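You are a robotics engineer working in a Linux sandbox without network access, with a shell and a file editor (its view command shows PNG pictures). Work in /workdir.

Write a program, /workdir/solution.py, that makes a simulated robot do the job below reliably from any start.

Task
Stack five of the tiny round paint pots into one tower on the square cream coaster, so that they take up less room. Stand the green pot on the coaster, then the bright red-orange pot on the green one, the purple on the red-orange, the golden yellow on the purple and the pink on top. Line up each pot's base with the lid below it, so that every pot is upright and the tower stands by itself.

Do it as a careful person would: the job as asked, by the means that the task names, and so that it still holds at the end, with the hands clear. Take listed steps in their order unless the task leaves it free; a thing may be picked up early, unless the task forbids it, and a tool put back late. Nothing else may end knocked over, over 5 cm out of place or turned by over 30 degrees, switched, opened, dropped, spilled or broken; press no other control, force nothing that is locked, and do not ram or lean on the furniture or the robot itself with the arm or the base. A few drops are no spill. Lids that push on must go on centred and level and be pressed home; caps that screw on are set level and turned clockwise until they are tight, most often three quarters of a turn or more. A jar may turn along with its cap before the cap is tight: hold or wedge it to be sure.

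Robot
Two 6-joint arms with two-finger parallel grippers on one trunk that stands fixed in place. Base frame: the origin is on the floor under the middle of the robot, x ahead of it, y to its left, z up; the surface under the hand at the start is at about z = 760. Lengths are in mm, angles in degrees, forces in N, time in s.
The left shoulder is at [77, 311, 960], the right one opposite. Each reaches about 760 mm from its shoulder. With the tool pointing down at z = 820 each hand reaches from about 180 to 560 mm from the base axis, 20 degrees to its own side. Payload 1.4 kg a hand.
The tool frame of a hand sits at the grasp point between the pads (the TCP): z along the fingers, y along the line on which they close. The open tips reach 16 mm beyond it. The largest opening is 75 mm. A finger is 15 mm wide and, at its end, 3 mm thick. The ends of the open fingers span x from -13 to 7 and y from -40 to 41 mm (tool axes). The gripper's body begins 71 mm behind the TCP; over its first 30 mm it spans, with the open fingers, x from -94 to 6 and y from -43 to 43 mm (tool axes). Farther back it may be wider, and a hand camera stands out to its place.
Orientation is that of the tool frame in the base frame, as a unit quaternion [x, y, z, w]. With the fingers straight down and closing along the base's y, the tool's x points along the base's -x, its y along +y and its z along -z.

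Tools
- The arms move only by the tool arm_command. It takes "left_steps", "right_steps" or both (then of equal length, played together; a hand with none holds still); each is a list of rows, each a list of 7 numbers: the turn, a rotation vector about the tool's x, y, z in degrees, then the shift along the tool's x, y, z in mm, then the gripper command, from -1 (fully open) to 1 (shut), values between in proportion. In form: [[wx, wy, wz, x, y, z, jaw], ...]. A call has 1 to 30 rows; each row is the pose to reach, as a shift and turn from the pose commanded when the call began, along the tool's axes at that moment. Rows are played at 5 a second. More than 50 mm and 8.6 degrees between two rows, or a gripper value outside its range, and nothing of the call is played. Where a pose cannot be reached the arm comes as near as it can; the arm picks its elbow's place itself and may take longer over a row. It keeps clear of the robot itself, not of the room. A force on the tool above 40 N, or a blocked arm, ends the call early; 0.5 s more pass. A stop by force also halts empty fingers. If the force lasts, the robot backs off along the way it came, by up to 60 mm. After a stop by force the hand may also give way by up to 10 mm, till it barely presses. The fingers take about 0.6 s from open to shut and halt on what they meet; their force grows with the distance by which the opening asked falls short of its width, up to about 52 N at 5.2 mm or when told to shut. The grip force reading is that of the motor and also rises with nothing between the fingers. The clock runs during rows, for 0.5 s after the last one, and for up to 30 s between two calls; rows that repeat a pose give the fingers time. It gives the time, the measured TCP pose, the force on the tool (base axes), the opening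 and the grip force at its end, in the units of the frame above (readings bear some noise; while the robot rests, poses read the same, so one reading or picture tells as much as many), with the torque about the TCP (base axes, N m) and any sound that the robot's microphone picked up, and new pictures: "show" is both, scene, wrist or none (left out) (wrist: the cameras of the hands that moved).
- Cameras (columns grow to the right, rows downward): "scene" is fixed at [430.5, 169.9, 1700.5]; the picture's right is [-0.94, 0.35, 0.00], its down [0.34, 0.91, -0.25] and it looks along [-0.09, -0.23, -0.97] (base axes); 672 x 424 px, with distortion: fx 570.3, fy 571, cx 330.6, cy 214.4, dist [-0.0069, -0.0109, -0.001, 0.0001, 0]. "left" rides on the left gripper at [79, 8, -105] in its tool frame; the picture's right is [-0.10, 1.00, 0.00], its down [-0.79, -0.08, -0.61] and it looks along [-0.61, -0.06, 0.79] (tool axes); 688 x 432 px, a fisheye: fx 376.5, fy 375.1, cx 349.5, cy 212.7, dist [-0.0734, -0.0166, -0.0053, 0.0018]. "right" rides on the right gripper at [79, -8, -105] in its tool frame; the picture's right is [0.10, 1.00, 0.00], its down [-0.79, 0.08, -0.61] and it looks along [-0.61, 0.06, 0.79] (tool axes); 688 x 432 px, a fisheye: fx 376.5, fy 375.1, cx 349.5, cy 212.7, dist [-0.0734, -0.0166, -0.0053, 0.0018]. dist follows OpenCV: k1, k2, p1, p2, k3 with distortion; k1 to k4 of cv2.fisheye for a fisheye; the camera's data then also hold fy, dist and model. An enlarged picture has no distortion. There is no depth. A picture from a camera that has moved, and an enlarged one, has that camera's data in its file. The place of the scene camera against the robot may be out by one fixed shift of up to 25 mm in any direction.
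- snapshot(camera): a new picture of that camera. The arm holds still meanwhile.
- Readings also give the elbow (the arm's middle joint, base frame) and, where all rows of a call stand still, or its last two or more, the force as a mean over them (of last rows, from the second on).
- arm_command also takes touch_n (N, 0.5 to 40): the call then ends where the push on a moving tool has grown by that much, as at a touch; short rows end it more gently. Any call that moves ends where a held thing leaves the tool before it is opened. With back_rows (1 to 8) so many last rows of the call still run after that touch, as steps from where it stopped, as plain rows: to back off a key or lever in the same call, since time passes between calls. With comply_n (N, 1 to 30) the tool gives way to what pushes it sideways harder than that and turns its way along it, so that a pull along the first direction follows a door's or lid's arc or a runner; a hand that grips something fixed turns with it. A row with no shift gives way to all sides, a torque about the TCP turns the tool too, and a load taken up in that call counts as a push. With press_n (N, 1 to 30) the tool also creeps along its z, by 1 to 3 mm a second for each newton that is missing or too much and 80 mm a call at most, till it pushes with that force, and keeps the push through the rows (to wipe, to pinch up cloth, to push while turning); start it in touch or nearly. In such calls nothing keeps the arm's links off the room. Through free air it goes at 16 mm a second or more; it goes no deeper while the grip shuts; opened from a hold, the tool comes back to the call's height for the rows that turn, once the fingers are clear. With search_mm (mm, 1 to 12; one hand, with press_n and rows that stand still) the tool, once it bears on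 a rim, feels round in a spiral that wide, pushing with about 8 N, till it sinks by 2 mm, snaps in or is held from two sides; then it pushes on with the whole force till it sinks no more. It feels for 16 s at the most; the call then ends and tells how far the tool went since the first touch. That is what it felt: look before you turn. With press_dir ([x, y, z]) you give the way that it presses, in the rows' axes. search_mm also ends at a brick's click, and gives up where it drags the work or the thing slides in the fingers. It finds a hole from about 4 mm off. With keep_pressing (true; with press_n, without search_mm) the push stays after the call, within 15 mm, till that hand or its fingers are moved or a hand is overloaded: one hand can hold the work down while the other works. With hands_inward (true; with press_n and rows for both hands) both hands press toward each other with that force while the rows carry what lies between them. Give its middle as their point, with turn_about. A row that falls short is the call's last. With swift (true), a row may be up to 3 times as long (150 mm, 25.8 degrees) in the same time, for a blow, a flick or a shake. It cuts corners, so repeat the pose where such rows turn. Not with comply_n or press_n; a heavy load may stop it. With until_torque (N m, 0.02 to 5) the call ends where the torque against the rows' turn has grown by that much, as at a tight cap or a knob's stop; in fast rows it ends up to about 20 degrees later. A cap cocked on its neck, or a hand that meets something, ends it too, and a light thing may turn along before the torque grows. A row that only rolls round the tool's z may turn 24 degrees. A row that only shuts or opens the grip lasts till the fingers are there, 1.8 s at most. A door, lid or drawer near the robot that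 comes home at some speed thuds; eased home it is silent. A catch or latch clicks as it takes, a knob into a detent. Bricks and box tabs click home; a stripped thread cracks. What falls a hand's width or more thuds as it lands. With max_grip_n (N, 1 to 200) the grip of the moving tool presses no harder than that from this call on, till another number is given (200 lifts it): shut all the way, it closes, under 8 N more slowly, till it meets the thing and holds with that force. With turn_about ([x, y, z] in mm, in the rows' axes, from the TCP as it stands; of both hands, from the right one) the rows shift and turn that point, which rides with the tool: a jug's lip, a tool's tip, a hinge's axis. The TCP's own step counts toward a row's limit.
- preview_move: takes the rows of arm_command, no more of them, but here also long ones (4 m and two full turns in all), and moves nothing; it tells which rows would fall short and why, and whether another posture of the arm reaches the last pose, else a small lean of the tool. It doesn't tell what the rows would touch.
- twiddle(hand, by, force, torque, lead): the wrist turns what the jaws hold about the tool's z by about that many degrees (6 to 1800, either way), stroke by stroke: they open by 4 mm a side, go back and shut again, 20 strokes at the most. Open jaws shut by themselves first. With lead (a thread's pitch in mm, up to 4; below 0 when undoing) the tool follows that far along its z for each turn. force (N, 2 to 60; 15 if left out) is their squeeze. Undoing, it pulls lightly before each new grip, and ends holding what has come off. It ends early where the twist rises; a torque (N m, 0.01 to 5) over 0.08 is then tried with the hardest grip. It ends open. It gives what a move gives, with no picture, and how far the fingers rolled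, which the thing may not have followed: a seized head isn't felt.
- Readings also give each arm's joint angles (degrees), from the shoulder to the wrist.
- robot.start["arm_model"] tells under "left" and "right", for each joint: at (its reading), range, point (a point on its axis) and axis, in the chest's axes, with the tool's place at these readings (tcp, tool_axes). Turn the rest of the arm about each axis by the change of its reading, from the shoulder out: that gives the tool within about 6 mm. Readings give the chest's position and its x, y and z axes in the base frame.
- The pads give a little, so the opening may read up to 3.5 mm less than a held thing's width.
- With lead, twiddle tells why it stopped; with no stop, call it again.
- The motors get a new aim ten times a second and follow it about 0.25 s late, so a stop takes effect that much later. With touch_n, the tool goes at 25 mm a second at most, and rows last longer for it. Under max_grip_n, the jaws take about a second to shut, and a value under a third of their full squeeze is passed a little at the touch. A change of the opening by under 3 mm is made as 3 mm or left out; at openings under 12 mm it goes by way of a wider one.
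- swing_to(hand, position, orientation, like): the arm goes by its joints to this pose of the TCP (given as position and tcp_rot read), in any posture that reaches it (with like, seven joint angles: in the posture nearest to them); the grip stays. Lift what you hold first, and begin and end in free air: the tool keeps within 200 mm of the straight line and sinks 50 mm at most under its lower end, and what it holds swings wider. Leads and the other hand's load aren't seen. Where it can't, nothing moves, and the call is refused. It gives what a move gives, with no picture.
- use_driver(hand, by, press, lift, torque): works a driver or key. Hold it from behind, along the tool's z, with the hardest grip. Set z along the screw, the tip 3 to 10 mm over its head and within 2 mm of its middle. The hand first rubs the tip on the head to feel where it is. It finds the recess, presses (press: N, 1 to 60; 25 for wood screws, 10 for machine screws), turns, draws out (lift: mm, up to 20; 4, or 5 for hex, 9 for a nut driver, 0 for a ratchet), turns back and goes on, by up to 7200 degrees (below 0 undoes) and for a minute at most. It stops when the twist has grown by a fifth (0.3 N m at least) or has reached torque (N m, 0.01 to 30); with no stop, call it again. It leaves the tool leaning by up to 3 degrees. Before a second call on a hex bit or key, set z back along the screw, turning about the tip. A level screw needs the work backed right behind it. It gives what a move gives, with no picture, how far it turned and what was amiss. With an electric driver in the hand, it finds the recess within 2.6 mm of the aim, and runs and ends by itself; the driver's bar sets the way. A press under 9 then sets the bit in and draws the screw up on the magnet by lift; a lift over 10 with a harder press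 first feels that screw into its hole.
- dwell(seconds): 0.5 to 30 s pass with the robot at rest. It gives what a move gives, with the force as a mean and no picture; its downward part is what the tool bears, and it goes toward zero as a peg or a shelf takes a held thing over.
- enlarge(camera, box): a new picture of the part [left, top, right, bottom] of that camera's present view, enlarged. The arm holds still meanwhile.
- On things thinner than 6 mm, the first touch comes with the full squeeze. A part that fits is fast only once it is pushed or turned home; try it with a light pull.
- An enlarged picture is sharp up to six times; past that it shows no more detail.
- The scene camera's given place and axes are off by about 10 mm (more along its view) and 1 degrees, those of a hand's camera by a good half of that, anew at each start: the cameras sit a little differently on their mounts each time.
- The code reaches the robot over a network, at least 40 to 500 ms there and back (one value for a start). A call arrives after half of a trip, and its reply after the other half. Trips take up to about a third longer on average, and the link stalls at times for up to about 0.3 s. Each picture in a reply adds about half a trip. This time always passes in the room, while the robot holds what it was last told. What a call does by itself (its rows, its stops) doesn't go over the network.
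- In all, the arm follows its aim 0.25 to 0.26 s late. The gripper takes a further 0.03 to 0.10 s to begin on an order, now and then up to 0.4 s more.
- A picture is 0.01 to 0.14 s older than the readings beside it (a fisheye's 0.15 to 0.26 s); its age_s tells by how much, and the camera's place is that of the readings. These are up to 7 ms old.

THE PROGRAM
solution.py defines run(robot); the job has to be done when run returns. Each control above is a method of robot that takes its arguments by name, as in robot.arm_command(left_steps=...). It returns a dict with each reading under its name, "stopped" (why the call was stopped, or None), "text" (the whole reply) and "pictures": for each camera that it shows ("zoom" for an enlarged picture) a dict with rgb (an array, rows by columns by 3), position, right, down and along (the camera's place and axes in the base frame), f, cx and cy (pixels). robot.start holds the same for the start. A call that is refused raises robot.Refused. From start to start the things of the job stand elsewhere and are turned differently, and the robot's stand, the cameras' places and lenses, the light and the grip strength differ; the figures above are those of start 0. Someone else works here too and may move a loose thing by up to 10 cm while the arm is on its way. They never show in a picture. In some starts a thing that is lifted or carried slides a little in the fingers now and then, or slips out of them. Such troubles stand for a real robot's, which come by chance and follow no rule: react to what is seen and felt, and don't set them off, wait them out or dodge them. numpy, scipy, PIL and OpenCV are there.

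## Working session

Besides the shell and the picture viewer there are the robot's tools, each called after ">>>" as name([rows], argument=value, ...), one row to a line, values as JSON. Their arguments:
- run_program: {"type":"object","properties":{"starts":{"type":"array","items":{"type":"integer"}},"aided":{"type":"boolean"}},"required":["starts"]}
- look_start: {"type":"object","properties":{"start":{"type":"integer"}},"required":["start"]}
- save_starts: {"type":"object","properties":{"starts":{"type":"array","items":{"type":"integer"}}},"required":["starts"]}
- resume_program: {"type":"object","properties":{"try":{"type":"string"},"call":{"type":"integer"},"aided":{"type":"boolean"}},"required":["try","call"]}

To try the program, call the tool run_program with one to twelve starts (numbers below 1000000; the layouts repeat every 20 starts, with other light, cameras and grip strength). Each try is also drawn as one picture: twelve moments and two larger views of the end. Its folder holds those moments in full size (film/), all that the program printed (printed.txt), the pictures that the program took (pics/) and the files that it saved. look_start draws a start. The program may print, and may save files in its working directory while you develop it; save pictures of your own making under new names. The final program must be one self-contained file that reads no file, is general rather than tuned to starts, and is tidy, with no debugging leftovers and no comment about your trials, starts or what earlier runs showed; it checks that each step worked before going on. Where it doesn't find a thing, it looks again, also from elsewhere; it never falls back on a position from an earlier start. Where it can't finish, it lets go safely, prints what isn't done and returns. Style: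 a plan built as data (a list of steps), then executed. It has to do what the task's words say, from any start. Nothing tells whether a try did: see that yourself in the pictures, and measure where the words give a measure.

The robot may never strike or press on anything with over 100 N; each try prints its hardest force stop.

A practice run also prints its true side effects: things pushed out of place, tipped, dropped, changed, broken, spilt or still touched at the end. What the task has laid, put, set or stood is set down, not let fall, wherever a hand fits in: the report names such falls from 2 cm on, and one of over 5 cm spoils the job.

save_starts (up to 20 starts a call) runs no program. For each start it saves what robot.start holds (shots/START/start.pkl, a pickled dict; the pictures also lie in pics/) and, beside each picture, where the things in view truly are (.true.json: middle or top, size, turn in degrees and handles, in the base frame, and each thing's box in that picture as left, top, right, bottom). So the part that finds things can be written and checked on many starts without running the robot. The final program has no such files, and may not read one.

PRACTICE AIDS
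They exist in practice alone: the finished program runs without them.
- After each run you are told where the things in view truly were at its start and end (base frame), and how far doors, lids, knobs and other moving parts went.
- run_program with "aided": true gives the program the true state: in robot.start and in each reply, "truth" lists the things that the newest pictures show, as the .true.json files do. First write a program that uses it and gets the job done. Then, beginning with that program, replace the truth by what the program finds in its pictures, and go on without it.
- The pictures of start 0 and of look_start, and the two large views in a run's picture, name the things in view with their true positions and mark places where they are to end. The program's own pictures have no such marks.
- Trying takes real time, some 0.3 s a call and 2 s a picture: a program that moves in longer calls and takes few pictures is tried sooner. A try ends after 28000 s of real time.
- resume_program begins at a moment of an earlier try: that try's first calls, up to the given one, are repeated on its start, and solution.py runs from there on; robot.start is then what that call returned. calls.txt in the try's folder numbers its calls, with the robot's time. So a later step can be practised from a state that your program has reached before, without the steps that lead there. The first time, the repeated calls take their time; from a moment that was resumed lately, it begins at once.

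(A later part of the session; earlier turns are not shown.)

```bash
cd /workdir; ls; wc -l src/*.py; cat src/a_head.py src/b_view.py
```

```text
an1.py
an2.py
an3.py
an4.py
an5.py
an6.py
an7.py
an8.py
build.py
calls.py
d.sh
devwrap.py
e1.py
e2.py
exp
explore_base.py
kin.py
lg.py
lid.py
mont.py
pics
runs
shots
solution.py
src
src_old1
src_old2
start0
t1.py
t2.py
t3.py
t4.py
t5.py
tmp
tr.py
v.py
vo.py
   96 src/a_head.py
  213 src/b_view.py
  207 src/c_things.py
  218 src/d_arm.py
   51 src/e_room.py
  510 src/f_job.py
 1295 total
"""Stack five paint pots into one tower on the square coaster.

The joints are soft and their readings are some millimetres out, so the hands are
steered by sight. The scene camera maps the grain of the table; a hand camera finds
its own true pose on that map; and the pale ring round each lid gives the pose of a
pot, standing or held. Lengths are in mm.
"""
from collections import Counter
from dataclasses import dataclass
from itertools import combinations

import cv2
import numpy as np
from scipy.optimize import least_squares
from scipy.spatial.transform import Rotation

ORDER = ("green", "red-orange", "purple", "yellow", "pink")
HUES = {"green": 120, "red-orange": 15, "purple": 272, "yellow": 40, "pink": 335}

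TABLE_Z = 760.0
WORK_AREA = np.array([[190.0, -340.0], [800.0, 340.0]])
COASTER_SIDE, COASTER_HEIGHT = 70.0, 8.0
CLUTTER_HEIGHT = 130.0  # taken for whatever else stands on the table
POT_HEIGHT = 20.0
RING_HEIGHT, RING_RADIUS, RING_TUBE = 19.7, 12.68, 0.82  # the pale ring round a lid

FULL_OPENING, PICK_OPENING, RELEASE_OPENING = 75.0, 46.0, 56.0
GRIP_FORCE = 18.0
CRUISE_Z, HOVER = 925.0, 40.0
FINGER_APEX = np.array([7.0, 1.2, 16.0])  # tool frame; y counts from the inner face
GRIP_POINT = np.array([-2.0, 0.0, 6.0])  # where the lid's middle sits in the tool frame
UP = np.array([0.0, 0.0, 1.0])


class Trouble(Exception):
    """A step did not work."""


# ---------------------------------------------------------------- geometry

def unit(v):
    return v / np.linalg.norm(v, axis=-1, keepdims=True)


def turn(vector):
    return Rotation.from_rotvec(vector).as_matrix()


def turn_vector(matrix):
    return Rotation.from_matrix(matrix).as_rotvec()


def wrap(angle, period=360.0):
    return (angle + period / 2) % period - period / 2


def lean(normal):
    """Degrees between a direction and the vertical."""
    return float(np.degrees(np.arccos(np.clip(normal[2], -1, 1))))


def turn_onto(a, b):
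    """The least rotation that takes the direction a to b."""
    axis = np.cross(a, b)
    size = np.linalg.norm(axis)
    return turn(axis / (size + 1e-12) * np.arctan2(size, a @ b))


def plane_axes(normal):
    return turn_onto(UP, normal).T[:2]


def tool_axes(heading, tilt):
    """A hand with a level closing line, its fingers leaning by tilt toward heading."""
    angles = np.stack(np.broadcast_arrays(heading, 180.0 - np.asarray(tilt)), -1)
    return Rotation.from_euler("ZY", angles, degrees=True).as_matrix()


def heading_of(direction):
    return np.degrees(np.arctan2(direction[..., 1], direction[..., 0]))


def between(first, last, count):
    """Poses evenly spaced from one pose (left out) to another."""
    share = np.arange(1, count + 1)[:, None] / count
    return first[0] + share * (last[0] - first[0]), turn(share * turn_vector(last[1] @ first[1].T)) @ first[1]


def apart(a, b):
    """Level distance between two points."""
    return float(np.hypot(a[0] - b[0], a[1] - b[1]))


def point(xy, z):
    return np.array([xy[0], xy[1], z], float)


# ---------------------------------------------------------------- pictures

def sample(image, pixels, how=cv2.INTER_LINEAR):
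    return cv2.remap(image, np.float32(pixels), None, how, borderMode=cv2.BORDER_REPLICATE)


def blur(image, sigma):
    return cv2.GaussianBlur(image, (0, 0), sigma)


def grey(rgb):
    return cv2.cvtColor(rgb, cv2.COLOR_RGB2GRAY)


def level_grid(corner, shape, step, z):
    column, row = np.meshgrid(np.arange(shape[1]), np.arange(shape[0]))
    return np.stack([corner[0] + column * step, corner[1] + row * step, np.full(row.shape, z)], -1)


class View:
    """A picture with its lens and its pose (axes: right, down and along as columns)."""

    def __init__(self, picture):
        self.rgb = np.ascontiguousarray(picture["rgb"], np.uint8)
        self.size = np.array(self.rgb.shape[1::-1])
        self.focal = np.array([picture["f"], picture.get("fy", picture["f"])], float)
        self.middle = np.array([picture["cx"], picture["cy"]], float)
        self.fisheye = picture.get("model") == "fisheye"
        self.dist = np.array(picture.get("dist", np.zeros(5)), float)
        told = np.array([picture["right"], picture["down"], picture["along"]]).T
        self.axes = Rotation.from_matrix(told).as_matrix()
        self.place = np.array(picture["position"], float)
        self.reading = None  # of the hand that took it

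    def pixels(self, rays):
        x, y, z = np.moveaxis(rays, -1, 0)
        k = self.dist
        if self.fisheye:
            r = np.hypot(x, y) + 1e-9
            t = np.minimum(np.arctan2(r, z), 1.4)
            s = t * np.polyval([*k[::-1], 1], t * t) / r
            x, y = x * s, y * s
        else:
            x, y = x / np.maximum(z, 1e-3), y / np.maximum(z, 1e-3)
            r = np.minimum(x * x + y * y, 1.5)
            s = np.polyval([k[4], k[1], k[0], 1], r)
            x, y = (x * s + 2 * k[2] * x * y + k[3] * (r + 2 * x * x),
                    y * s + 2 * k[3] * x * y + k[2] * (r + 2 * y * y))
        return np.stack([x, y], -1) * self.focal + self.middle

    def project(self, points):
        return self.pixels((points - self.place) @ self.axes)

    def rays(self, pixels):
        """Unit rays in the camera's own axes."""
        flat = ((np.asarray(pixels, float) - self.middle) / self.focal).reshape(-1, 1, 2)
        undistort = cv2.fisheye.undistortPoints if self.fisheye else cv2.undistortPoints
        flat = undistort(flat, np.eye(3), self.dist).reshape(-1, 2)
        return unit(np.c_[flat, np.ones(len(flat))])

    def holds(self, pixels, edge=2):
        inside = np.all((pixels > edge) & (pixels < self.size - 1 - edge), -1)
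        if self.fisheye:
            inside &= np.linalg.norm((pixels - self.middle) / self.focal, axis=-1) < 0.88
        return inside

    def flatten(self, centre, normal, span, step):
        """A square of a plane as seen face on: its picture, its points and which are in view."""
        a, b = plane_axes(normal)
        t = np.arange(-span, span + step / 2, step)
        points = centre + t[None, :, None] * a + t[:, None, None] * b
        pixels = self.project(points)
        fineness = step * self.focal[0] / np.linalg.norm(centre - self.place)
        rgb = blur(self.rgb, 0.4 * fineness) if fineness > 1.5 else self.rgb
        return sample(rgb, pixels), points, self.holds(pixels)

    def box_round(self, centre, radius):
        """The square of this picture that shows a ball, kept within the picture."""
        half = np.clip(self.focal[0] * radius / np.linalg.norm(centre - self.place), 55, 200)
        u, v = np.clip(self.project(centre), half, self.size - half)
        return [int(u - half), int(v - half), int(u + half), int(v + half)]


def grain(image, valid, step):
    """The speckle of a top view, with light and shade taken out."""
    weight = np.float32(valid)

    def mean(values, mm):
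        return blur(values * weight, mm / step) / (blur(weight, mm / step) + 1e-3)

    light = np.log(np.float32(image) + 12)
    speckle = mean(light, 0.6) - mean(light, 4.0)
    return speckle / np.sqrt(np.abs(mean(speckle**2, 6.0)) + 4e-4) * weight


def top_view(view, points, step, coarsest=2.3):
    """The speckle that a view shows at a grid of table points, their pixels and which are sharp enough."""
    pixels = view.project(points)
    coarseness = np.sum((points - view.place)**2, -1) / (view.place[2] - TABLE_Z) / view.focal[0]
    valid = view.holds(pixels) & (coarseness < coarsest)
    image = grey(view.rgb)
    if view.fisheye:
        fingers = np.uint8(cv2.dilate(image, np.ones((5, 5))) < 0.42 * np.percentile(image, 75))
        fingers = cv2.dilate(cv2.erode(fingers, np.ones((9, 9))), np.ones((21, 21)))
        valid &= sample(fingers, pixels) == 0
        image = blur(image, 0.8 * step)
    return grain(sample(image, pixels, cv2.INTER_CUBIC), valid, step), pixels, valid


class TableMap:
    """The table's speckle seen from above. Its frame is the one that all places are kept in."""

    def __init__(self, views):
        self.step = 0.5
        self.corner = WORK_AREA[0] - 70
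        shape = tuple(((WORK_AREA[1] + 70 - self.corner) / self.step).astype(int)[::-1])
        self.speckle = np.zeros(shape, np.float32)
        self.known = np.zeros(shape, bool)
        for view in views:
            self.extend(view)

    def extend(self, view):
        """Add what a view shows of the parts not mapped yet."""
        points = level_grid(self.corner, self.known.shape, self.step, TABLE_Z)
        speckle, _, valid = top_view(view, points, self.step)
        self.speckle = np.where(self.known, self.speckle, speckle)
        self.known |= valid

    def rescale(self, factor, about):
        self.corner = about[:2] + factor * (self.corner - about[:2])
        self.step *= factor

    def _matches(self, view, skip, patch, search):
        """Pixels of a view and the table points whose surroundings look the same."""
        step = self.step * skip
        reach = np.clip(3 * (view.place[2] - TABLE_Z), 220, 340)
        first = np.maximum(0, (view.place[:2] - reach - self.corner) / self.step).astype(int)
        last = np.maximum(0, (view.place[:2] + reach - self.corner) / self.step).astype(int)
        part = self.speckle[first[1]:last[1], first[0]:last[0]]
        half, slack = int(patch / step), int(np.ceil(search / step))
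        rim = half + slack
        pixels, places = [], []
        if min(part.shape) > (2 * rim + 4) * skip:
            part = np.ascontiguousarray(blur(part, 0.4 * skip)[::skip, ::skip])
            points = level_grid(self.corner + first * self.step, part.shape, step, TABLE_Z)
            seen, source, valid = top_view(view, points, step)
            whole = cv2.erode(np.uint8(valid), np.ones((2 * half - 1,) * 2, np.uint8))
            stride = max(3, int(np.sqrt(whole.sum() / 450)))
            for i, j in np.argwhere(whole[rim:-rim - 1:stride, rim:-rim - 1:stride]) * stride + rim:
                fit = cv2.matchTemplate(part[i - rim:i + rim + 1, j - rim:j + rim + 1],
                                        seen[i - half:i + half + 1, j - half:j + half + 1],
                                        cv2.TM_CCOEFF_NORMED)
                _, best, _, (x, y) = cv2.minMaxLoc(fit)
                if best > 0.4 and 0 < x < 2 * slack and 0 < y < 2 * slack:
                    before, after = fit[[y, y - 1], [x - 1, x]], fit[[y, y + 1], [x + 1, x]]
                    peak = np.array([x, y]) + (after - before) / (2 * (2 * best - before - after) + 1e-9)
                    pixels.append(source[i, j])
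                    places.append(points[i, j] + point((peak - slack) * step, 0))
        return np.reshape(pixels, (-1, 2)), np.reshape(places, (-1, 3))

    def _align(self, view, skip, patch, search, tolerance):
        """Move a view's pose onto the map; returns the matches that agree with it."""
        pixels, places = self._matches(view, skip, patch, search)
        if len(pixels) < 15:
            return pixels[:0], places[:0]
        rays = view.rays(pixels)
        _, agree = cv2.findHomography(places[:, :2] - places[:, :2].mean(0), rays[:, :2] / rays[:, 2:],
                                      cv2.RANSAC, tolerance, maxIters=4000)
        if agree is None or agree.sum() < 12:
            return pixels[:0], places[:0]
        agree = agree.ravel() > 0

        def miss(x):
            told = rays @ (turn(x[:3] / 100) @ view.axes).T
            return (unit(places - view.place - x[3:]) - told) * view.focal[0]

        x = least_squares(lambda x: miss(x)[agree].ravel(), np.zeros(6), loss="soft_l1", f_scale=0.3).x
        if np.linalg.norm(x[:3]) > 25 or np.linalg.norm(x[3:]) > 70:
            return pixels[:0], places[:0]
        good = np.linalg.norm(miss(x), axis=1) < 1.2
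        view.axes, view.place = turn(x[:3] / 100) @ view.axes, view.place + x[3:]
        return pixels[good], places[good]

    def locate(self, view):
        """Correct a hand camera's pose. Returns the matches used, or None if it is lost."""
        axes, place = view.axes, view.place
        for search, nudge in ((14, (0, 0)), (45, (0, 0)), (45, (5, 0)), (45, (-5, 0)), (45, (0, 5)), (45, (0, -5))):
            view.axes, view.place = turn(np.radians([*nudge, 0])) @ axes, place
            self._align(view, 2, 12, search, 0.02)
            if len(self._align(view, 2, 10, 6, 0.008)[0]) < 40:
                continue
            pixels, places = self._align(view, 1, 8, 1.5, 0.004)
            if len(pixels) >= 60:
                return pixels, places
        view.axes, view.place = axes, place
        return None


def scene_camera_turn(scene_place, sightings):
    """The turn of the scene camera that makes its map agree best with hand-camera views."""
    def miss(x):
        misses = []
        for (view, pixels, places), move in zip(sightings, x[2:].reshape(-1, 6)):
            rays = (places - scene_place) @ turn([x[0] / 100, x[1] / 100, 0]).T
            true = scene_place + rays * (TABLE_Z - scene_place[2]) / rays[:, 2:]
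            seen = (true - view.place - move[3:]) @ turn(move[:3] / 100) @ view.axes
            misses.append((view.pixels(seen) - pixels).ravel())
        return np.concatenate(misses)

    x = least_squares(miss, np.zeros(2 + 6 * len(sightings)), loss="soft_l1", f_scale=0.2).x
    return turn([x[0] / 100, x[1] / 100, 0])
```

```bash
cd /workdir; cat src/c_things.py
```

```text
# ---------------------------------------------------------------- finding things

@dataclass
class Lid:
    """The middle of a lid's ring, its normal and the direction in which its hinge lies."""
    centre: np.ndarray
    normal: np.ndarray
    hinge: np.ndarray = None
    quality: float = 0.0

    @property
    def base(self):
        return self.centre - RING_HEIGHT * self.normal


def paleness(rgb):
    return np.log(np.float32(rgb.min(-1)) + 20)


def edge_directions(image, step, softness):
    gy, gx = np.gradient(blur(image, max(softness / step, 0.5)), step)
    size = np.hypot(gx, gy) + 0.06
    return gx / size, gy / size


def kernel_grid(radius, step):
    t = np.arange(-int(radius / step), int(radius / step) + 1) * step
    return np.meshgrid(t, t)


def lid_colour(view, lid):
    """Which pot's paint shows inside a ring: None if it is washed out or no such paint."""
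    rgb, points, _ = view.flatten(lid.centre, lid.normal, 14, 0.5)
    radius = np.linalg.norm(points - lid.centre, axis=-1)
    white = np.median(rgb[np.abs(radius - RING_RADIUS) < 0.5], 0) + 1  # the ring shows the light's tint
    hsv = cv2.cvtColor(np.float32(rgb / white), cv2.COLOR_RGB2HSV)[radius < 11.3]
    paint = hsv[hsv[:, 1] >= np.percentile(hsv[:, 1], 85)]
    hue = np.degrees(np.angle(np.exp(1j * np.radians(paint[:, 0])).mean()))
    name = min(HUES, key=lambda name: abs(wrap(hue - HUES[name])))
    return name if paint[:, 1].mean() > 0.3 and abs(wrap(hue - HUES[name])) < 35 else None


def ring_candidates(view, centre, normal, span, step):
    """Places in a plane that look like the inner edge of a lid's ring, best first."""
    rgb, points, valid = view.flatten(centre, normal, span + 14, step)
    sight = view.place - centre
    slant = plane_axes(normal) @ sight / (sight @ normal)
    x, y = kernel_grid(14, step)
    r = np.hypot(x, y) + 1e-6
    edge = RING_RADIUS - RING_TUBE * np.minimum(np.hypot(1, (x * slant[0] + y * slant[1]) / r), 3)
    weight = np.exp(-0.5 * ((r - edge) / max(0.3, 0.6 * step))**2)
    weight /= weight.sum() * r
    gx, gy = edge_directions(paleness(rgb), step, 0.3)
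    score = cv2.filter2D(gx * valid, -1, weight * x) + cv2.filter2D(gy * valid, -1, weight * y)
    peaks = (score > 0.3) & (score == cv2.dilate(score, np.ones((int(12 / step),) * 2, np.uint8)))
    return sorted(zip(score[peaks], points[peaks]), key=lambda found: -found[0])


def fit_ring(view, lid, ways=np.eye(3), pinch=None):
    """Fit both edges of a lid's ring, shifting it along the given ways.

    A lid that is held by pads closed along pinch may also lean, and is partly covered.
    """
    pale = paleness(blur(view.rgb, 0.7))
    angle = np.tile(np.linspace(0, 2 * np.pi, 120, endpoint=False), 2)
    side = np.repeat([-1.0, 1.0], 120)
    centre, normal = lid.centre, lid.normal
    for span in (0.45, 0.35, 0.3):
        a, b = plane_axes(normal)
        outward = np.outer(np.cos(angle), a) + np.outer(np.sin(angle), b)
        sight = centre + RING_RADIUS * outward - view.place
        stretch = np.hypot(1, np.sum(sight * outward, 1) / (sight @ normal))
        t = np.arange(-span - 0.1, span + 0.11, 0.025)
        radii = RING_RADIUS + stretch[:, None] * (side[:, None] * RING_TUBE + t)
        pixels = view.project(centre + outward[:, None] * radii[..., None])
        profile = cv2.GaussianBlur(sample(pale, pixels), (13, 1), 2)
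        slope = -side[:, None] * np.gradient(profile, 0.025, axis=1)
        best = slope.argmax(1)
        pixels = pixels[np.arange(len(best)), best]
        bare = (side < 0) | (pinch is None or np.abs(outward @ pinch) < 0.82)
        found = bare & (best > 3) & (best < len(t) - 4) & (slope.max(1) > 0.3) & view.holds(pixels)
        if found.sum() < 40:
            return None
        rays = view.rays(pixels[found]) @ view.axes.T
        leans = np.array([a, b])[:0 if pinch is None else 2] / RING_RADIUS

        def pose(x):
            return centre + x[:len(ways)] @ ways, unit(normal + x[len(ways):] @ leans)

        def miss(x):
            c, n = pose(x)
            hits = view.place + rays * ((c - view.place) @ n / (rays @ n))[:, None]
            return (np.linalg.norm(hits - c, axis=1) - RING_RADIUS) / stretch[found] - side[found] * RING_TUBE

        fit = least_squares(miss, np.zeros(len(ways) + len(leans)), loss="cauchy", f_scale=span / 6)
        centre, normal = pose(fit.x)
    return Lid(centre, normal, lid.hinge, np.sum(np.abs(fit.fun) < 0.15) / bare.sum())


def best_lid(lids):
    return max(filter(None, lids), key=lambda lid: lid.quality, default=None)


def track_ring(view, lid, pinch):
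    """A held lid, which may have slid or swung between the pads; None if it cannot be made out.

    The pads hide the ring's width, so its distance is uncertain: unless the picture
    clearly says otherwise, the lid is taken to have slid only along its own axis.
    """
    forward = unit(np.cross(pinch, lid.normal))

    def fit(centre, normal):
        sight = centre - view.place
        in_line = centre + sight * ((lid.centre - centre) @ forward) / (sight @ forward)
        steady = fit_ring(view, Lid(in_line, normal), np.array([lid.normal, pinch]), pinch)
        free = fit_ring(view, Lid(centre, normal), pinch=pinch)
        return steady if steady and (free is None or free.quality < steady.quality + 0.1) else free

    best = fit(lid.centre, lid.normal)
    if best is None or best.quality < 0.6:
        sight = unit(lid.centre - view.place)
        starts = [(lid.centre + depth * sight, turn(np.radians(swing) * pinch) @ lid.normal)
                  for swing in (0, 3, -3, 7, -7, 15, -15, 24, -24, 35, -35) for depth in (0, 6, -6)]
        other = best_lid(fit(centre, normal) for middle, normal in starts if normal @ sight < -0.12
                         for _, centre in ring_candidates(view, middle, normal, 16, 0.3)[:1])
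        if other and abs((other.centre - lid.centre) @ pinch) < 2.5 and other.quality > (best.quality + 0.08 if best else 0):
            best = other
    return best if best and best.quality > 0.4 else None


def hinge_direction(view, lid):
    """The hinge is the pale, even flap beside the ring; a smaller tab lies opposite."""
    a, b = plane_axes(lid.normal)
    angle = np.radians(np.arange(0, 360, 3.0))
    outward = (np.outer(np.cos(angle), a) + np.outer(np.sin(angle), b))[:, None]
    across = np.cross(lid.normal, outward)

    def likeness(near, far, width):
        r, s = (v.reshape(1, -1, 1) for v in np.meshgrid(np.linspace(near, far, 6), np.linspace(-width, width, 9)))
        pale = paleness(sample(view.rgb, view.project(lid.centre + r * outward + s * across)))
        return pale.mean(1) - 2 * pale.std(1)

    score = likeness(14.5, 18.5, 3.2) + 0.6 * np.roll(likeness(14.2, 16.3, 2.8), len(angle) // 2)
    return outward[score.argmax(), 0]


def standing_lids(view, expected, span):
    """The level lids that a close-up shows round a place."""
    lids = [fit_ring(view, Lid(place, UP)) for _, place in ring_candidates(view, expected, UP, span, 0.35)[:2]]
    lids = [lid for lid in lids if lid and lid.quality > 0.4]
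    for lid in lids:
        lid.hinge = hinge_direction(view, lid)
    return lids


def likely_lids(views, least):
    """What looks like a pot standing on the table: its colour and its lid, the likeliest first."""
    seen, height = [], TABLE_Z + RING_HEIGHT
    for view in views:
        ray = view.axes @ view.rays([view.size * [0.5, 0.3 if view.fisheye else 0.5]])[0]
        middle = view.place + ray * min((view.place[2] - height) / max(-ray[2], 0.01), 1200)
        for score, place in ring_candidates(view, point(middle, height), UP, 190, 0.5)[:10]:
            lid = Lid(place, UP, quality=float(score))
            name = score > least and lid_colour(view, lid)
            if name and np.all((place[:2] > WORK_AREA[0]) & (place[:2] < WORK_AREA[1])):
                lid.hinge = hinge_direction(view, lid)
                seen.append((name, lid))
    return sorted(seen, key=lambda found: -found[1].quality)


def find_coaster(view, centre, span):
    """The score and the middle of the top of the best smooth cream square in a view, or None."""
    step = 1.0
    rgb, points, valid = view.flatten(point(centre, TABLE_Z + COASTER_HEIGHT), UP, span + 40, step)
    pale = paleness(rgb)
    hsv = cv2.cvtColor(np.float32(blur(rgb, 1)) / 255, cv2.COLOR_RGB2HSV)
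    rough = blur(np.abs(pale - blur(pale, 2)), 2)
    cream = np.float32(valid & (rough < 0.025) & (hsv[..., 1] < 0.42) & (hsv[..., 2] > 0.35))
    gx, gy = edge_directions(pale, step, 0.7)
    x, y = kernel_grid(50, step)
    best, place = 0.0, None
    for angle in np.radians(np.arange(0, 90, 4)):
        c, s = np.cos(angle), np.sin(angle)
        u, v = c * x + s * y, c * y - s * x
        ends = np.exp(-0.5 * (np.abs(u) - COASTER_SIDE / 2)**2) * (np.abs(v) < 30) * -np.sign(u)
        sides = np.exp(-0.5 * (np.abs(v) - COASTER_SIDE / 2)**2) * (np.abs(u) < 30) * -np.sign(v)
        edge = cv2.filter2D(gx * valid, -1, c * ends - s * sides) + cv2.filter2D(gy * valid, -1, s * ends + c * sides)
        inner = np.float32(np.maximum(np.abs(u), np.abs(v)) < 30)
        score = edge / np.sum(np.abs(ends) + np.abs(sides)) * cv2.filter2D(cream, -1, inner / inner.sum())
        if score.max() > best:
            best, place = float(score.max()), points[np.unravel_index(score.argmax(), score.shape)]
    return (best, place) if best > 0.15 else None


def finger_apexes(views):
    """Rays to the tips of both fingers: they alone stay dark in views from several places."""
    brightest = np.max([view.rgb.max(2) for view in views], 0)
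    dark = np.uint8(blur(brightest, 1.0) < 0.5 * np.median(brightest))
    dark = cv2.morphologyEx(dark, cv2.MORPH_OPEN, cv2.getStructuringElement(cv2.MORPH_ELLIPSE, (7, 7)))
    count, labels, stats, _ = cv2.connectedComponentsWithStats(dark)
    apexes = []
    for i in 1 + np.argsort(-stats[1:, cv2.CC_STAT_AREA])[:2]:
        rows, columns = np.nonzero(labels == i)
        if len(rows) > 2500:
            apexes.append([columns[rows < rows.min() + 5].mean(), rows.min()])
    return views[0].rays(sorted(apexes)) if len(apexes) == 2 else None
```

```bash
cd /workdir; cat src/d_arm.py src/e_room.py
```

```text
# ---------------------------------------------------------------- arms

class Kinematics:
    """One arm's joints, for many poses at a time."""

    ELBOW = 2
    LEAST_BEND = np.radians(18)

    def __init__(self, start, side):
        model = start["arm_model"][side]
        chest, chest_axes = np.array(start["chest position"]), np.array(start["chest axes"])
        real = np.linalg.norm(model["axis"], axis=1) > 0.5
        self.home = np.radians(model["at"])[real]
        self.limits = np.radians(model["range"])[real].T
        self.limits[0, self.ELBOW] = self.LEAST_BEND
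        self.points = np.array(model["point"])[real] @ chest_axes + chest
        self.axes = unit(np.array(model["axis"])[real] @ chest_axes)
        self.tcp = np.array(model["tcp"]) @ chest_axes + chest
        self.tool = Rotation.from_matrix((np.array(model["tool_axes"]) @ chest_axes).T).as_matrix()

    def _chain(self, joints):
        rotation, shift = np.tile(np.eye(3), (len(joints), 1, 1)), np.zeros((len(joints), 3))
        points, axes = [], []
        for pivot, axis, angle in zip(self.points, self.axes, (joints - self.home).T):
            points.append(rotation @ pivot + shift)
            axes.append(rotation @ axis)
            rotation = rotation @ turn(np.outer(angle, axis))
            shift = points[-1] - rotation @ pivot
        return rotation @ self.tcp + shift, rotation @ self.tool, np.stack(points, 1), np.stack(axes, 1)

    def forward(self, joints):
        return self._chain(np.atleast_2d(joints))[:2]

    def inverse(self, places, axes):
        """Joint angles for poses, and the room to the nearest joint limit (below 0: out of reach)."""
        places, axes = np.reshape(places, (-1, 3)), np.reshape(axes, (-1, 3, 3))
        joints = np.tile(np.radians([0.0, 45, 80, 35, 90, 0]), (len(places), 1))
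        outward = places - self.points[0]
        joints[:, 0] = np.arctan2(outward[:, 1], outward[:, 0]) * np.sign(self.axes[0, 2])
        for _ in range(25):
            tcp, tool, pivots, hinges = self._chain(joints)
            miss = np.c_[places - tcp, 200 * turn_vector(axes @ tool.transpose(0, 2, 1))]
            if np.abs(miss).max() < 0.01:
                break
            slopes = np.concatenate([np.cross(hinges, tcp[:, None] - pivots), 200 * hinges], 2)
            step = np.linalg.solve(slopes @ slopes.transpose(0, 2, 1) + 25 * np.eye(6), slopes @ miss[..., None])[..., 0]
            step *= np.minimum(1, 0.5 / (np.abs(step).max(1, keepdims=True) + 1e-12))
            joints = np.clip(joints + step, *self.limits)
        room = np.degrees(np.minimum(joints - self.limits[0], self.limits[1] - joints).min(1))
        stretch = 340 * (np.cos(self.LEAST_BEND / 2) - np.cos(joints[:, self.ELBOW] / 2))  # a straight arm gains little
        return joints, np.where(np.abs(miss).max(1) < 0.5, np.minimum(room, stretch), -1.0)


class Arm:
    """One arm with its gripper and camera. Poses are true ones, in the map's frame."""

    FRICTION = np.radians([0.22, 0.8, 0.5, 0.3, 0.12, 0.25])  # how far each joint trails its aim

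    def __init__(self, robot, side):
        self.robot, self.side = robot, side
        self.sign = 1 if side == "left" else -1
        self.model = Kinematics(robot.start, side)
        self.base = self.model.points[0]
        self.reply = robot.start
        self.aim = self.read()
        self.opening = FULL_OPENING
        self.shift, self.twist = np.zeros(3), np.eye(3)  # from the pose read to the true one
        self.sag = np.zeros(6)
        camera = View(robot.start["pictures"][side])
        self.mount_place = (camera.place - self.aim[0]) @ self.aim[1]
        self.mount_axes = self.aim[1].T @ camera.axes

    def reading(self, name):
        return self.reply[f"{self.side}_{name}"]

    def read(self):
        return np.array(self.reading("position"), float), Rotation.from_quat(self.reading("tcp_rot")).as_matrix()

    def pose(self):
        place, axes = self.read()
        return place + self.shift, self.twist @ axes

    def solve(self, places, axes):
        return self.model.inverse(places - self.shift, self.twist.T @ np.asarray(axes))

    def _play(self, path, pace, **options):
        """Send joint angles as rows of at most pace mm; raises Trouble if the arm is stopped."""
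        joints = [self.model.inverse(*self.aim)[0][0]]
        for goal in path:
            places, axes = self.model.forward(np.linspace(joints[-1], goal, 9))
            length = np.linalg.norm(np.diff(places, axis=0), axis=1).max() * 8
            angle = np.linalg.norm(turn_vector(axes[1:] @ axes[:-1].transpose(0, 2, 1)), axis=1).max() * 8
            rows = int(max(length / pace, np.degrees(angle) / min(7, pace / 3))) + 1
            joints.extend(np.linspace(joints[-1], goal, rows + 1)[1:])
        places, axes = self.model.forward(np.array(joints[1:]))
        for first in range(0, len(places), 30):
            part = slice(first, first + 30)
            turns = np.degrees(turn_vector(self.aim[1].T @ axes[part]))
            self._send(np.c_[turns, (places[part] - self.aim[0]) @ self.aim[1]],
                       (places[part][-1], axes[part][-1]), **options)

    def _send(self, rows, aim, **options):
        jaw = np.full(len(rows), 1 - 2 * self.opening / FULL_OPENING)
        self.reply = self.robot.arm_command(**{f"{self.side}_steps": np.c_[rows, jaw].tolist()}, **options)
        self.aim = aim
        if self.reply["stopped"] or "out of reach" in self.reply["text"]:
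            self.aim = self.read()
            raise Trouble(f"the {self.side} arm stopped short ({self.reply['stopped'] or 'out of reach'})")

    def _joints(self, places, axes, margin=6.0, most=40, spot=np.zeros(3)):
        """Joint angles that put a spot of the hand on places; it leans outward where the arm is short."""
        places, axes = np.reshape(places, (-1, 1, 3)), np.reshape(axes, (-1, 1, 3, 3))
        leans = np.linspace(0, most, 17)
        sideways = unit(np.cross(places - self.base, UP)) * np.radians(leans)[:, None]
        axes = turn(sideways.reshape(-1, 3)).reshape(len(places), -1, 3, 3) @ axes
        joints, room = self.solve(places - axes @ spot, axes)
        room = room.reshape(len(places), -1)
        if room.max(1).min() < 0:
            raise Trouble(f"the {self.side} arm cannot reach that far")
        best = np.argmax(np.where(room < 0, -99, np.minimum(room, margin) - 0.3 * leans), 1)
        return joints.reshape(len(places), -1, 6)[np.arange(len(places)), best]

    def travel(self, poses, pace=30):
        """Go through poses on straight lines and come to rest."""
        legs = []
        for first, last in zip([self.pose(), *poses], poses):
            angle = np.degrees(np.linalg.norm(turn_vector(last[1] @ first[1].T)))
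            legs.append(between(first, last, int(max(np.linalg.norm(last[0] - first[0]) / pace, angle / 6)) + 1))
        joints = self._joints(*map(np.concatenate, zip(*legs)))
        self._play(np.r_[joints, joints[-1:]] + self.sag, pace)

    def route(self, first, last, pace):
        """The poses between two others along which all joints turn evenly."""
        ends = self._joints([first[0], last[0]], [first[1], last[1]])
        count = max(apart(first[0], last[0]) / pace, np.degrees(np.abs(ends[1] - ends[0]).max()) / 12)
        places, axes = self.model.forward(np.linspace(*ends, int(count) + 2))
        return places + self.shift, self.twist @ axes

    def fly(self, place, axes):
        """Go up, across over everything on the table, and down."""
        ends = [(point(p, max(p[2], CRUISE_Z)), a) for p, a in (self.pose(), (place, axes))]
        places, turned = self.route(*ends, pace=60)
        places[:, 2] = np.maximum(places[:, 2], CRUISE_Z)
        self.travel([*zip(places, turned), (place, axes)])

    def rise(self, height=HOVER):
        place, axes = self.pose()
        self.travel([(place + height * UP, axes)], pace=10)

    def stance(self, place, heading):
        """The most upright pose that reaches a place."""
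        axes = tool_axes(heading, np.arange(0, 63, 3.0))
        _, room = self.solve(np.tile(place, (len(axes), 1)), axes)
        return np.array(place, float), axes[np.argmax(room > 6)]

    def viewpoint(self, target, swing):
        """A pose at cruising height that has a target in the middle of the view, clear of the fingers."""
        heading = heading_of(target - self.base) + swing
        back, tilt = (v.ravel() for v in np.meshgrid(np.arange(-30, 260, 15.0), np.arange(0, 46, 5.0)))
        axes = tool_axes(heading, tilt)
        places = point(target, CRUISE_Z) + back[:, None] * tool_axes(heading, 0)[:, 0]
        sight = np.einsum("ni,nij->nj", target - places - axes @ self.mount_place, axes @ self.mount_axes)
        cost = 1000 * np.abs(unit(sight)[:, 1] + 0.22) + np.linalg.norm(sight, axis=1)
        best = np.argmin(cost + 100 * shortfall(self.solve(places, axes)[1], 6))
        return places[best], axes[best]

    def park(self):
        self.fly(*self.stance((230, 520 * self.sign, 1010), 40 * self.sign))

    def creep(self, spot, place, axes, free=True):
        """A short, exact move: each joint is aimed beyond its goal by what friction holds back."""
        goal = self._joints(place, axes, margin=1.0, most=8, spot=spot)[0]
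        now = self.model.inverse(*self.read())[0][0]
        lead = self.sag + np.clip((goal - now) / 0.15, -self.FRICTION, self.FRICTION)
        try:
            self._play([now + lead, goal + lead, goal + lead, goal + lead, goal + self.sag], 6)
        except Trouble:
            return  # friction alone can stop an outstretched arm; the next look tells where it is
        if free:
            short = goal - self.model.inverse(*self.read())[0][0]
            self.sag += 0.4 * np.clip(short, -self.FRICTION, self.FRICTION)

    def set_jaws(self, opening, rows=4, **options):
        self.opening = opening
        self._send(np.zeros((rows, 6)), self.aim, **options)

    def picture(self):
        """A new view from the hand, posed where the hand is thought to be."""
        view = View(self.robot.snapshot(camera=self.side)["pictures"][self.side])
        place, axes = self.pose()
        view.place, view.axes = place + axes @ self.mount_place, axes @ self.mount_axes
        view.reading = self.read()
        return view

    def close_up(self, view, box):
        zoom = View(self.robot.enlarge(camera=self.side, box=box)["pictures"]["zoom"])
        zoom.place, zoom.axes = view.place, view.axes
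        return zoom

    def seen_at(self, view):
        """Take the hand's true pose from its located view."""
        axes = view.axes @ self.mount_axes.T
        place, told = view.reading
        self.shift, self.twist = view.place - axes @ self.mount_place - place, axes @ told.T

    def calibrate(self, apex_rays):
        """Find the camera's place on the hand from the rays to both open fingertips."""
        rays = apex_rays @ self.mount_axes.T
        tips = FINGER_APEX + [0, self.reading("grip_width") / 2, 0]
        tips = np.array([tips * [1, -1, 1], tips])
        across = np.eye(3) - rays[:, :, None] * rays[:, None, :]
        place = np.linalg.solve(across.sum(0), np.einsum("nij,nj->i", across, tips))
        believable = np.linalg.norm(place - self.mount_place) < 22
        if believable:
            self.mount_place = place
        return believable



# ---------------------------------------------------------------- room for the hand

def hand_points(opening):
    """Points on the outside of a hand, in the tool frame."""
    outline = np.array([[7, -65, 22], [7, -6, 9], [6, 16, 3], [-4, 16, 3], [-24, -6, 9],
                        [-46, -31, 15], [-68, -44, 18], [-95, -51, 20], [-95, -65, 20]])
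    steps = np.arange(0, len(outline) - 0.9, 0.5)
    x, z, thickness = (np.interp(steps, np.arange(len(outline)), column) for column in outline.T)
    fingers = [np.c_[x, side * (opening / 2 + outer * thickness), z] for side in (-1, 1) for outer in (0, 1)]

    def block(xs, ys, zs):
        return np.stack(np.meshgrid(xs, ys, zs), -1).reshape(-1, 3)

    plate = block(np.linspace(-96, 6, 6), np.linspace(-50, 50, 5), [-65])
    motor = block([-17], [-20, 20], np.linspace(-90, -190, 5))
    stalk = block([10, 35, 60], [0], [-114])
    camera = block([68, 98], [-22, 0, 22], [-103, -135])
    return np.concatenate([*fingers, plate, motor, stalk, camera])


def clearances(places, axes, points, posts):
    """For each pose, the gap between points of the hand and each upright post (x, y, top, radius)."""
    world = (places[:, None] + points @ axes.transpose(0, 2, 1))[:, :, None]
    beside = np.linalg.norm(world[..., :2] - posts[:, :2], axis=-1) - posts[:, 3]
    return np.hypot(np.maximum(beside, 0), np.maximum(world[..., 2] - posts[:, 2], 0)).min(1)


def shortfall(value, wanted):
    return np.maximum(0, wanted - value)**2


def table_layout(views):
    """Points of open table, where two views show the same speckle, and points that things cover."""
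    step = 1.5
    corner = WORK_AREA[0] - 70
    points = level_grid(corner, ((WORK_AREA[1] + 70 - corner) / step).astype(int)[::-1], step, TABLE_Z)
    tops = [top_view(view, points, step, 5) for view in views]
    count = sum(np.float32(shown) for _, _, shown in tops)
    signs = [np.tanh(2 * blur(speckle, 1)) * shown for speckle, _, shown in tops]
    power = blur(sum(sign**2 for sign in signs), 4) + 0.05 * count + 1e-6
    agreement = blur(sum(a * b for a, b in combinations(signs, 2)) * 2 / np.maximum(count - 1, 1), 4) / power
    seen, bare = count >= 2, agreement > 0.42
    disc = cv2.getStructuringElement(cv2.MORPH_ELLIPSE, (25, 25))
    covered = cv2.morphologyEx(np.uint8(seen & ~bare), cv2.MORPH_OPEN, disc) > 0
    clear = cv2.erode(np.uint8(seen & ~covered), disc, iterations=2, borderValue=0) > 0
    clutter = points[::10, ::10][covered[::10, ::10]]
    way = clutter[:, None, :2] * np.linspace(0.3, 1, 30)[:, None]
    on_table = sample(np.uint8(clear), (way - corner) / step).any(1)  # the floor has no table before it
    return points[::10, ::10][clear[::10, ::10]], clutter[on_table]
```

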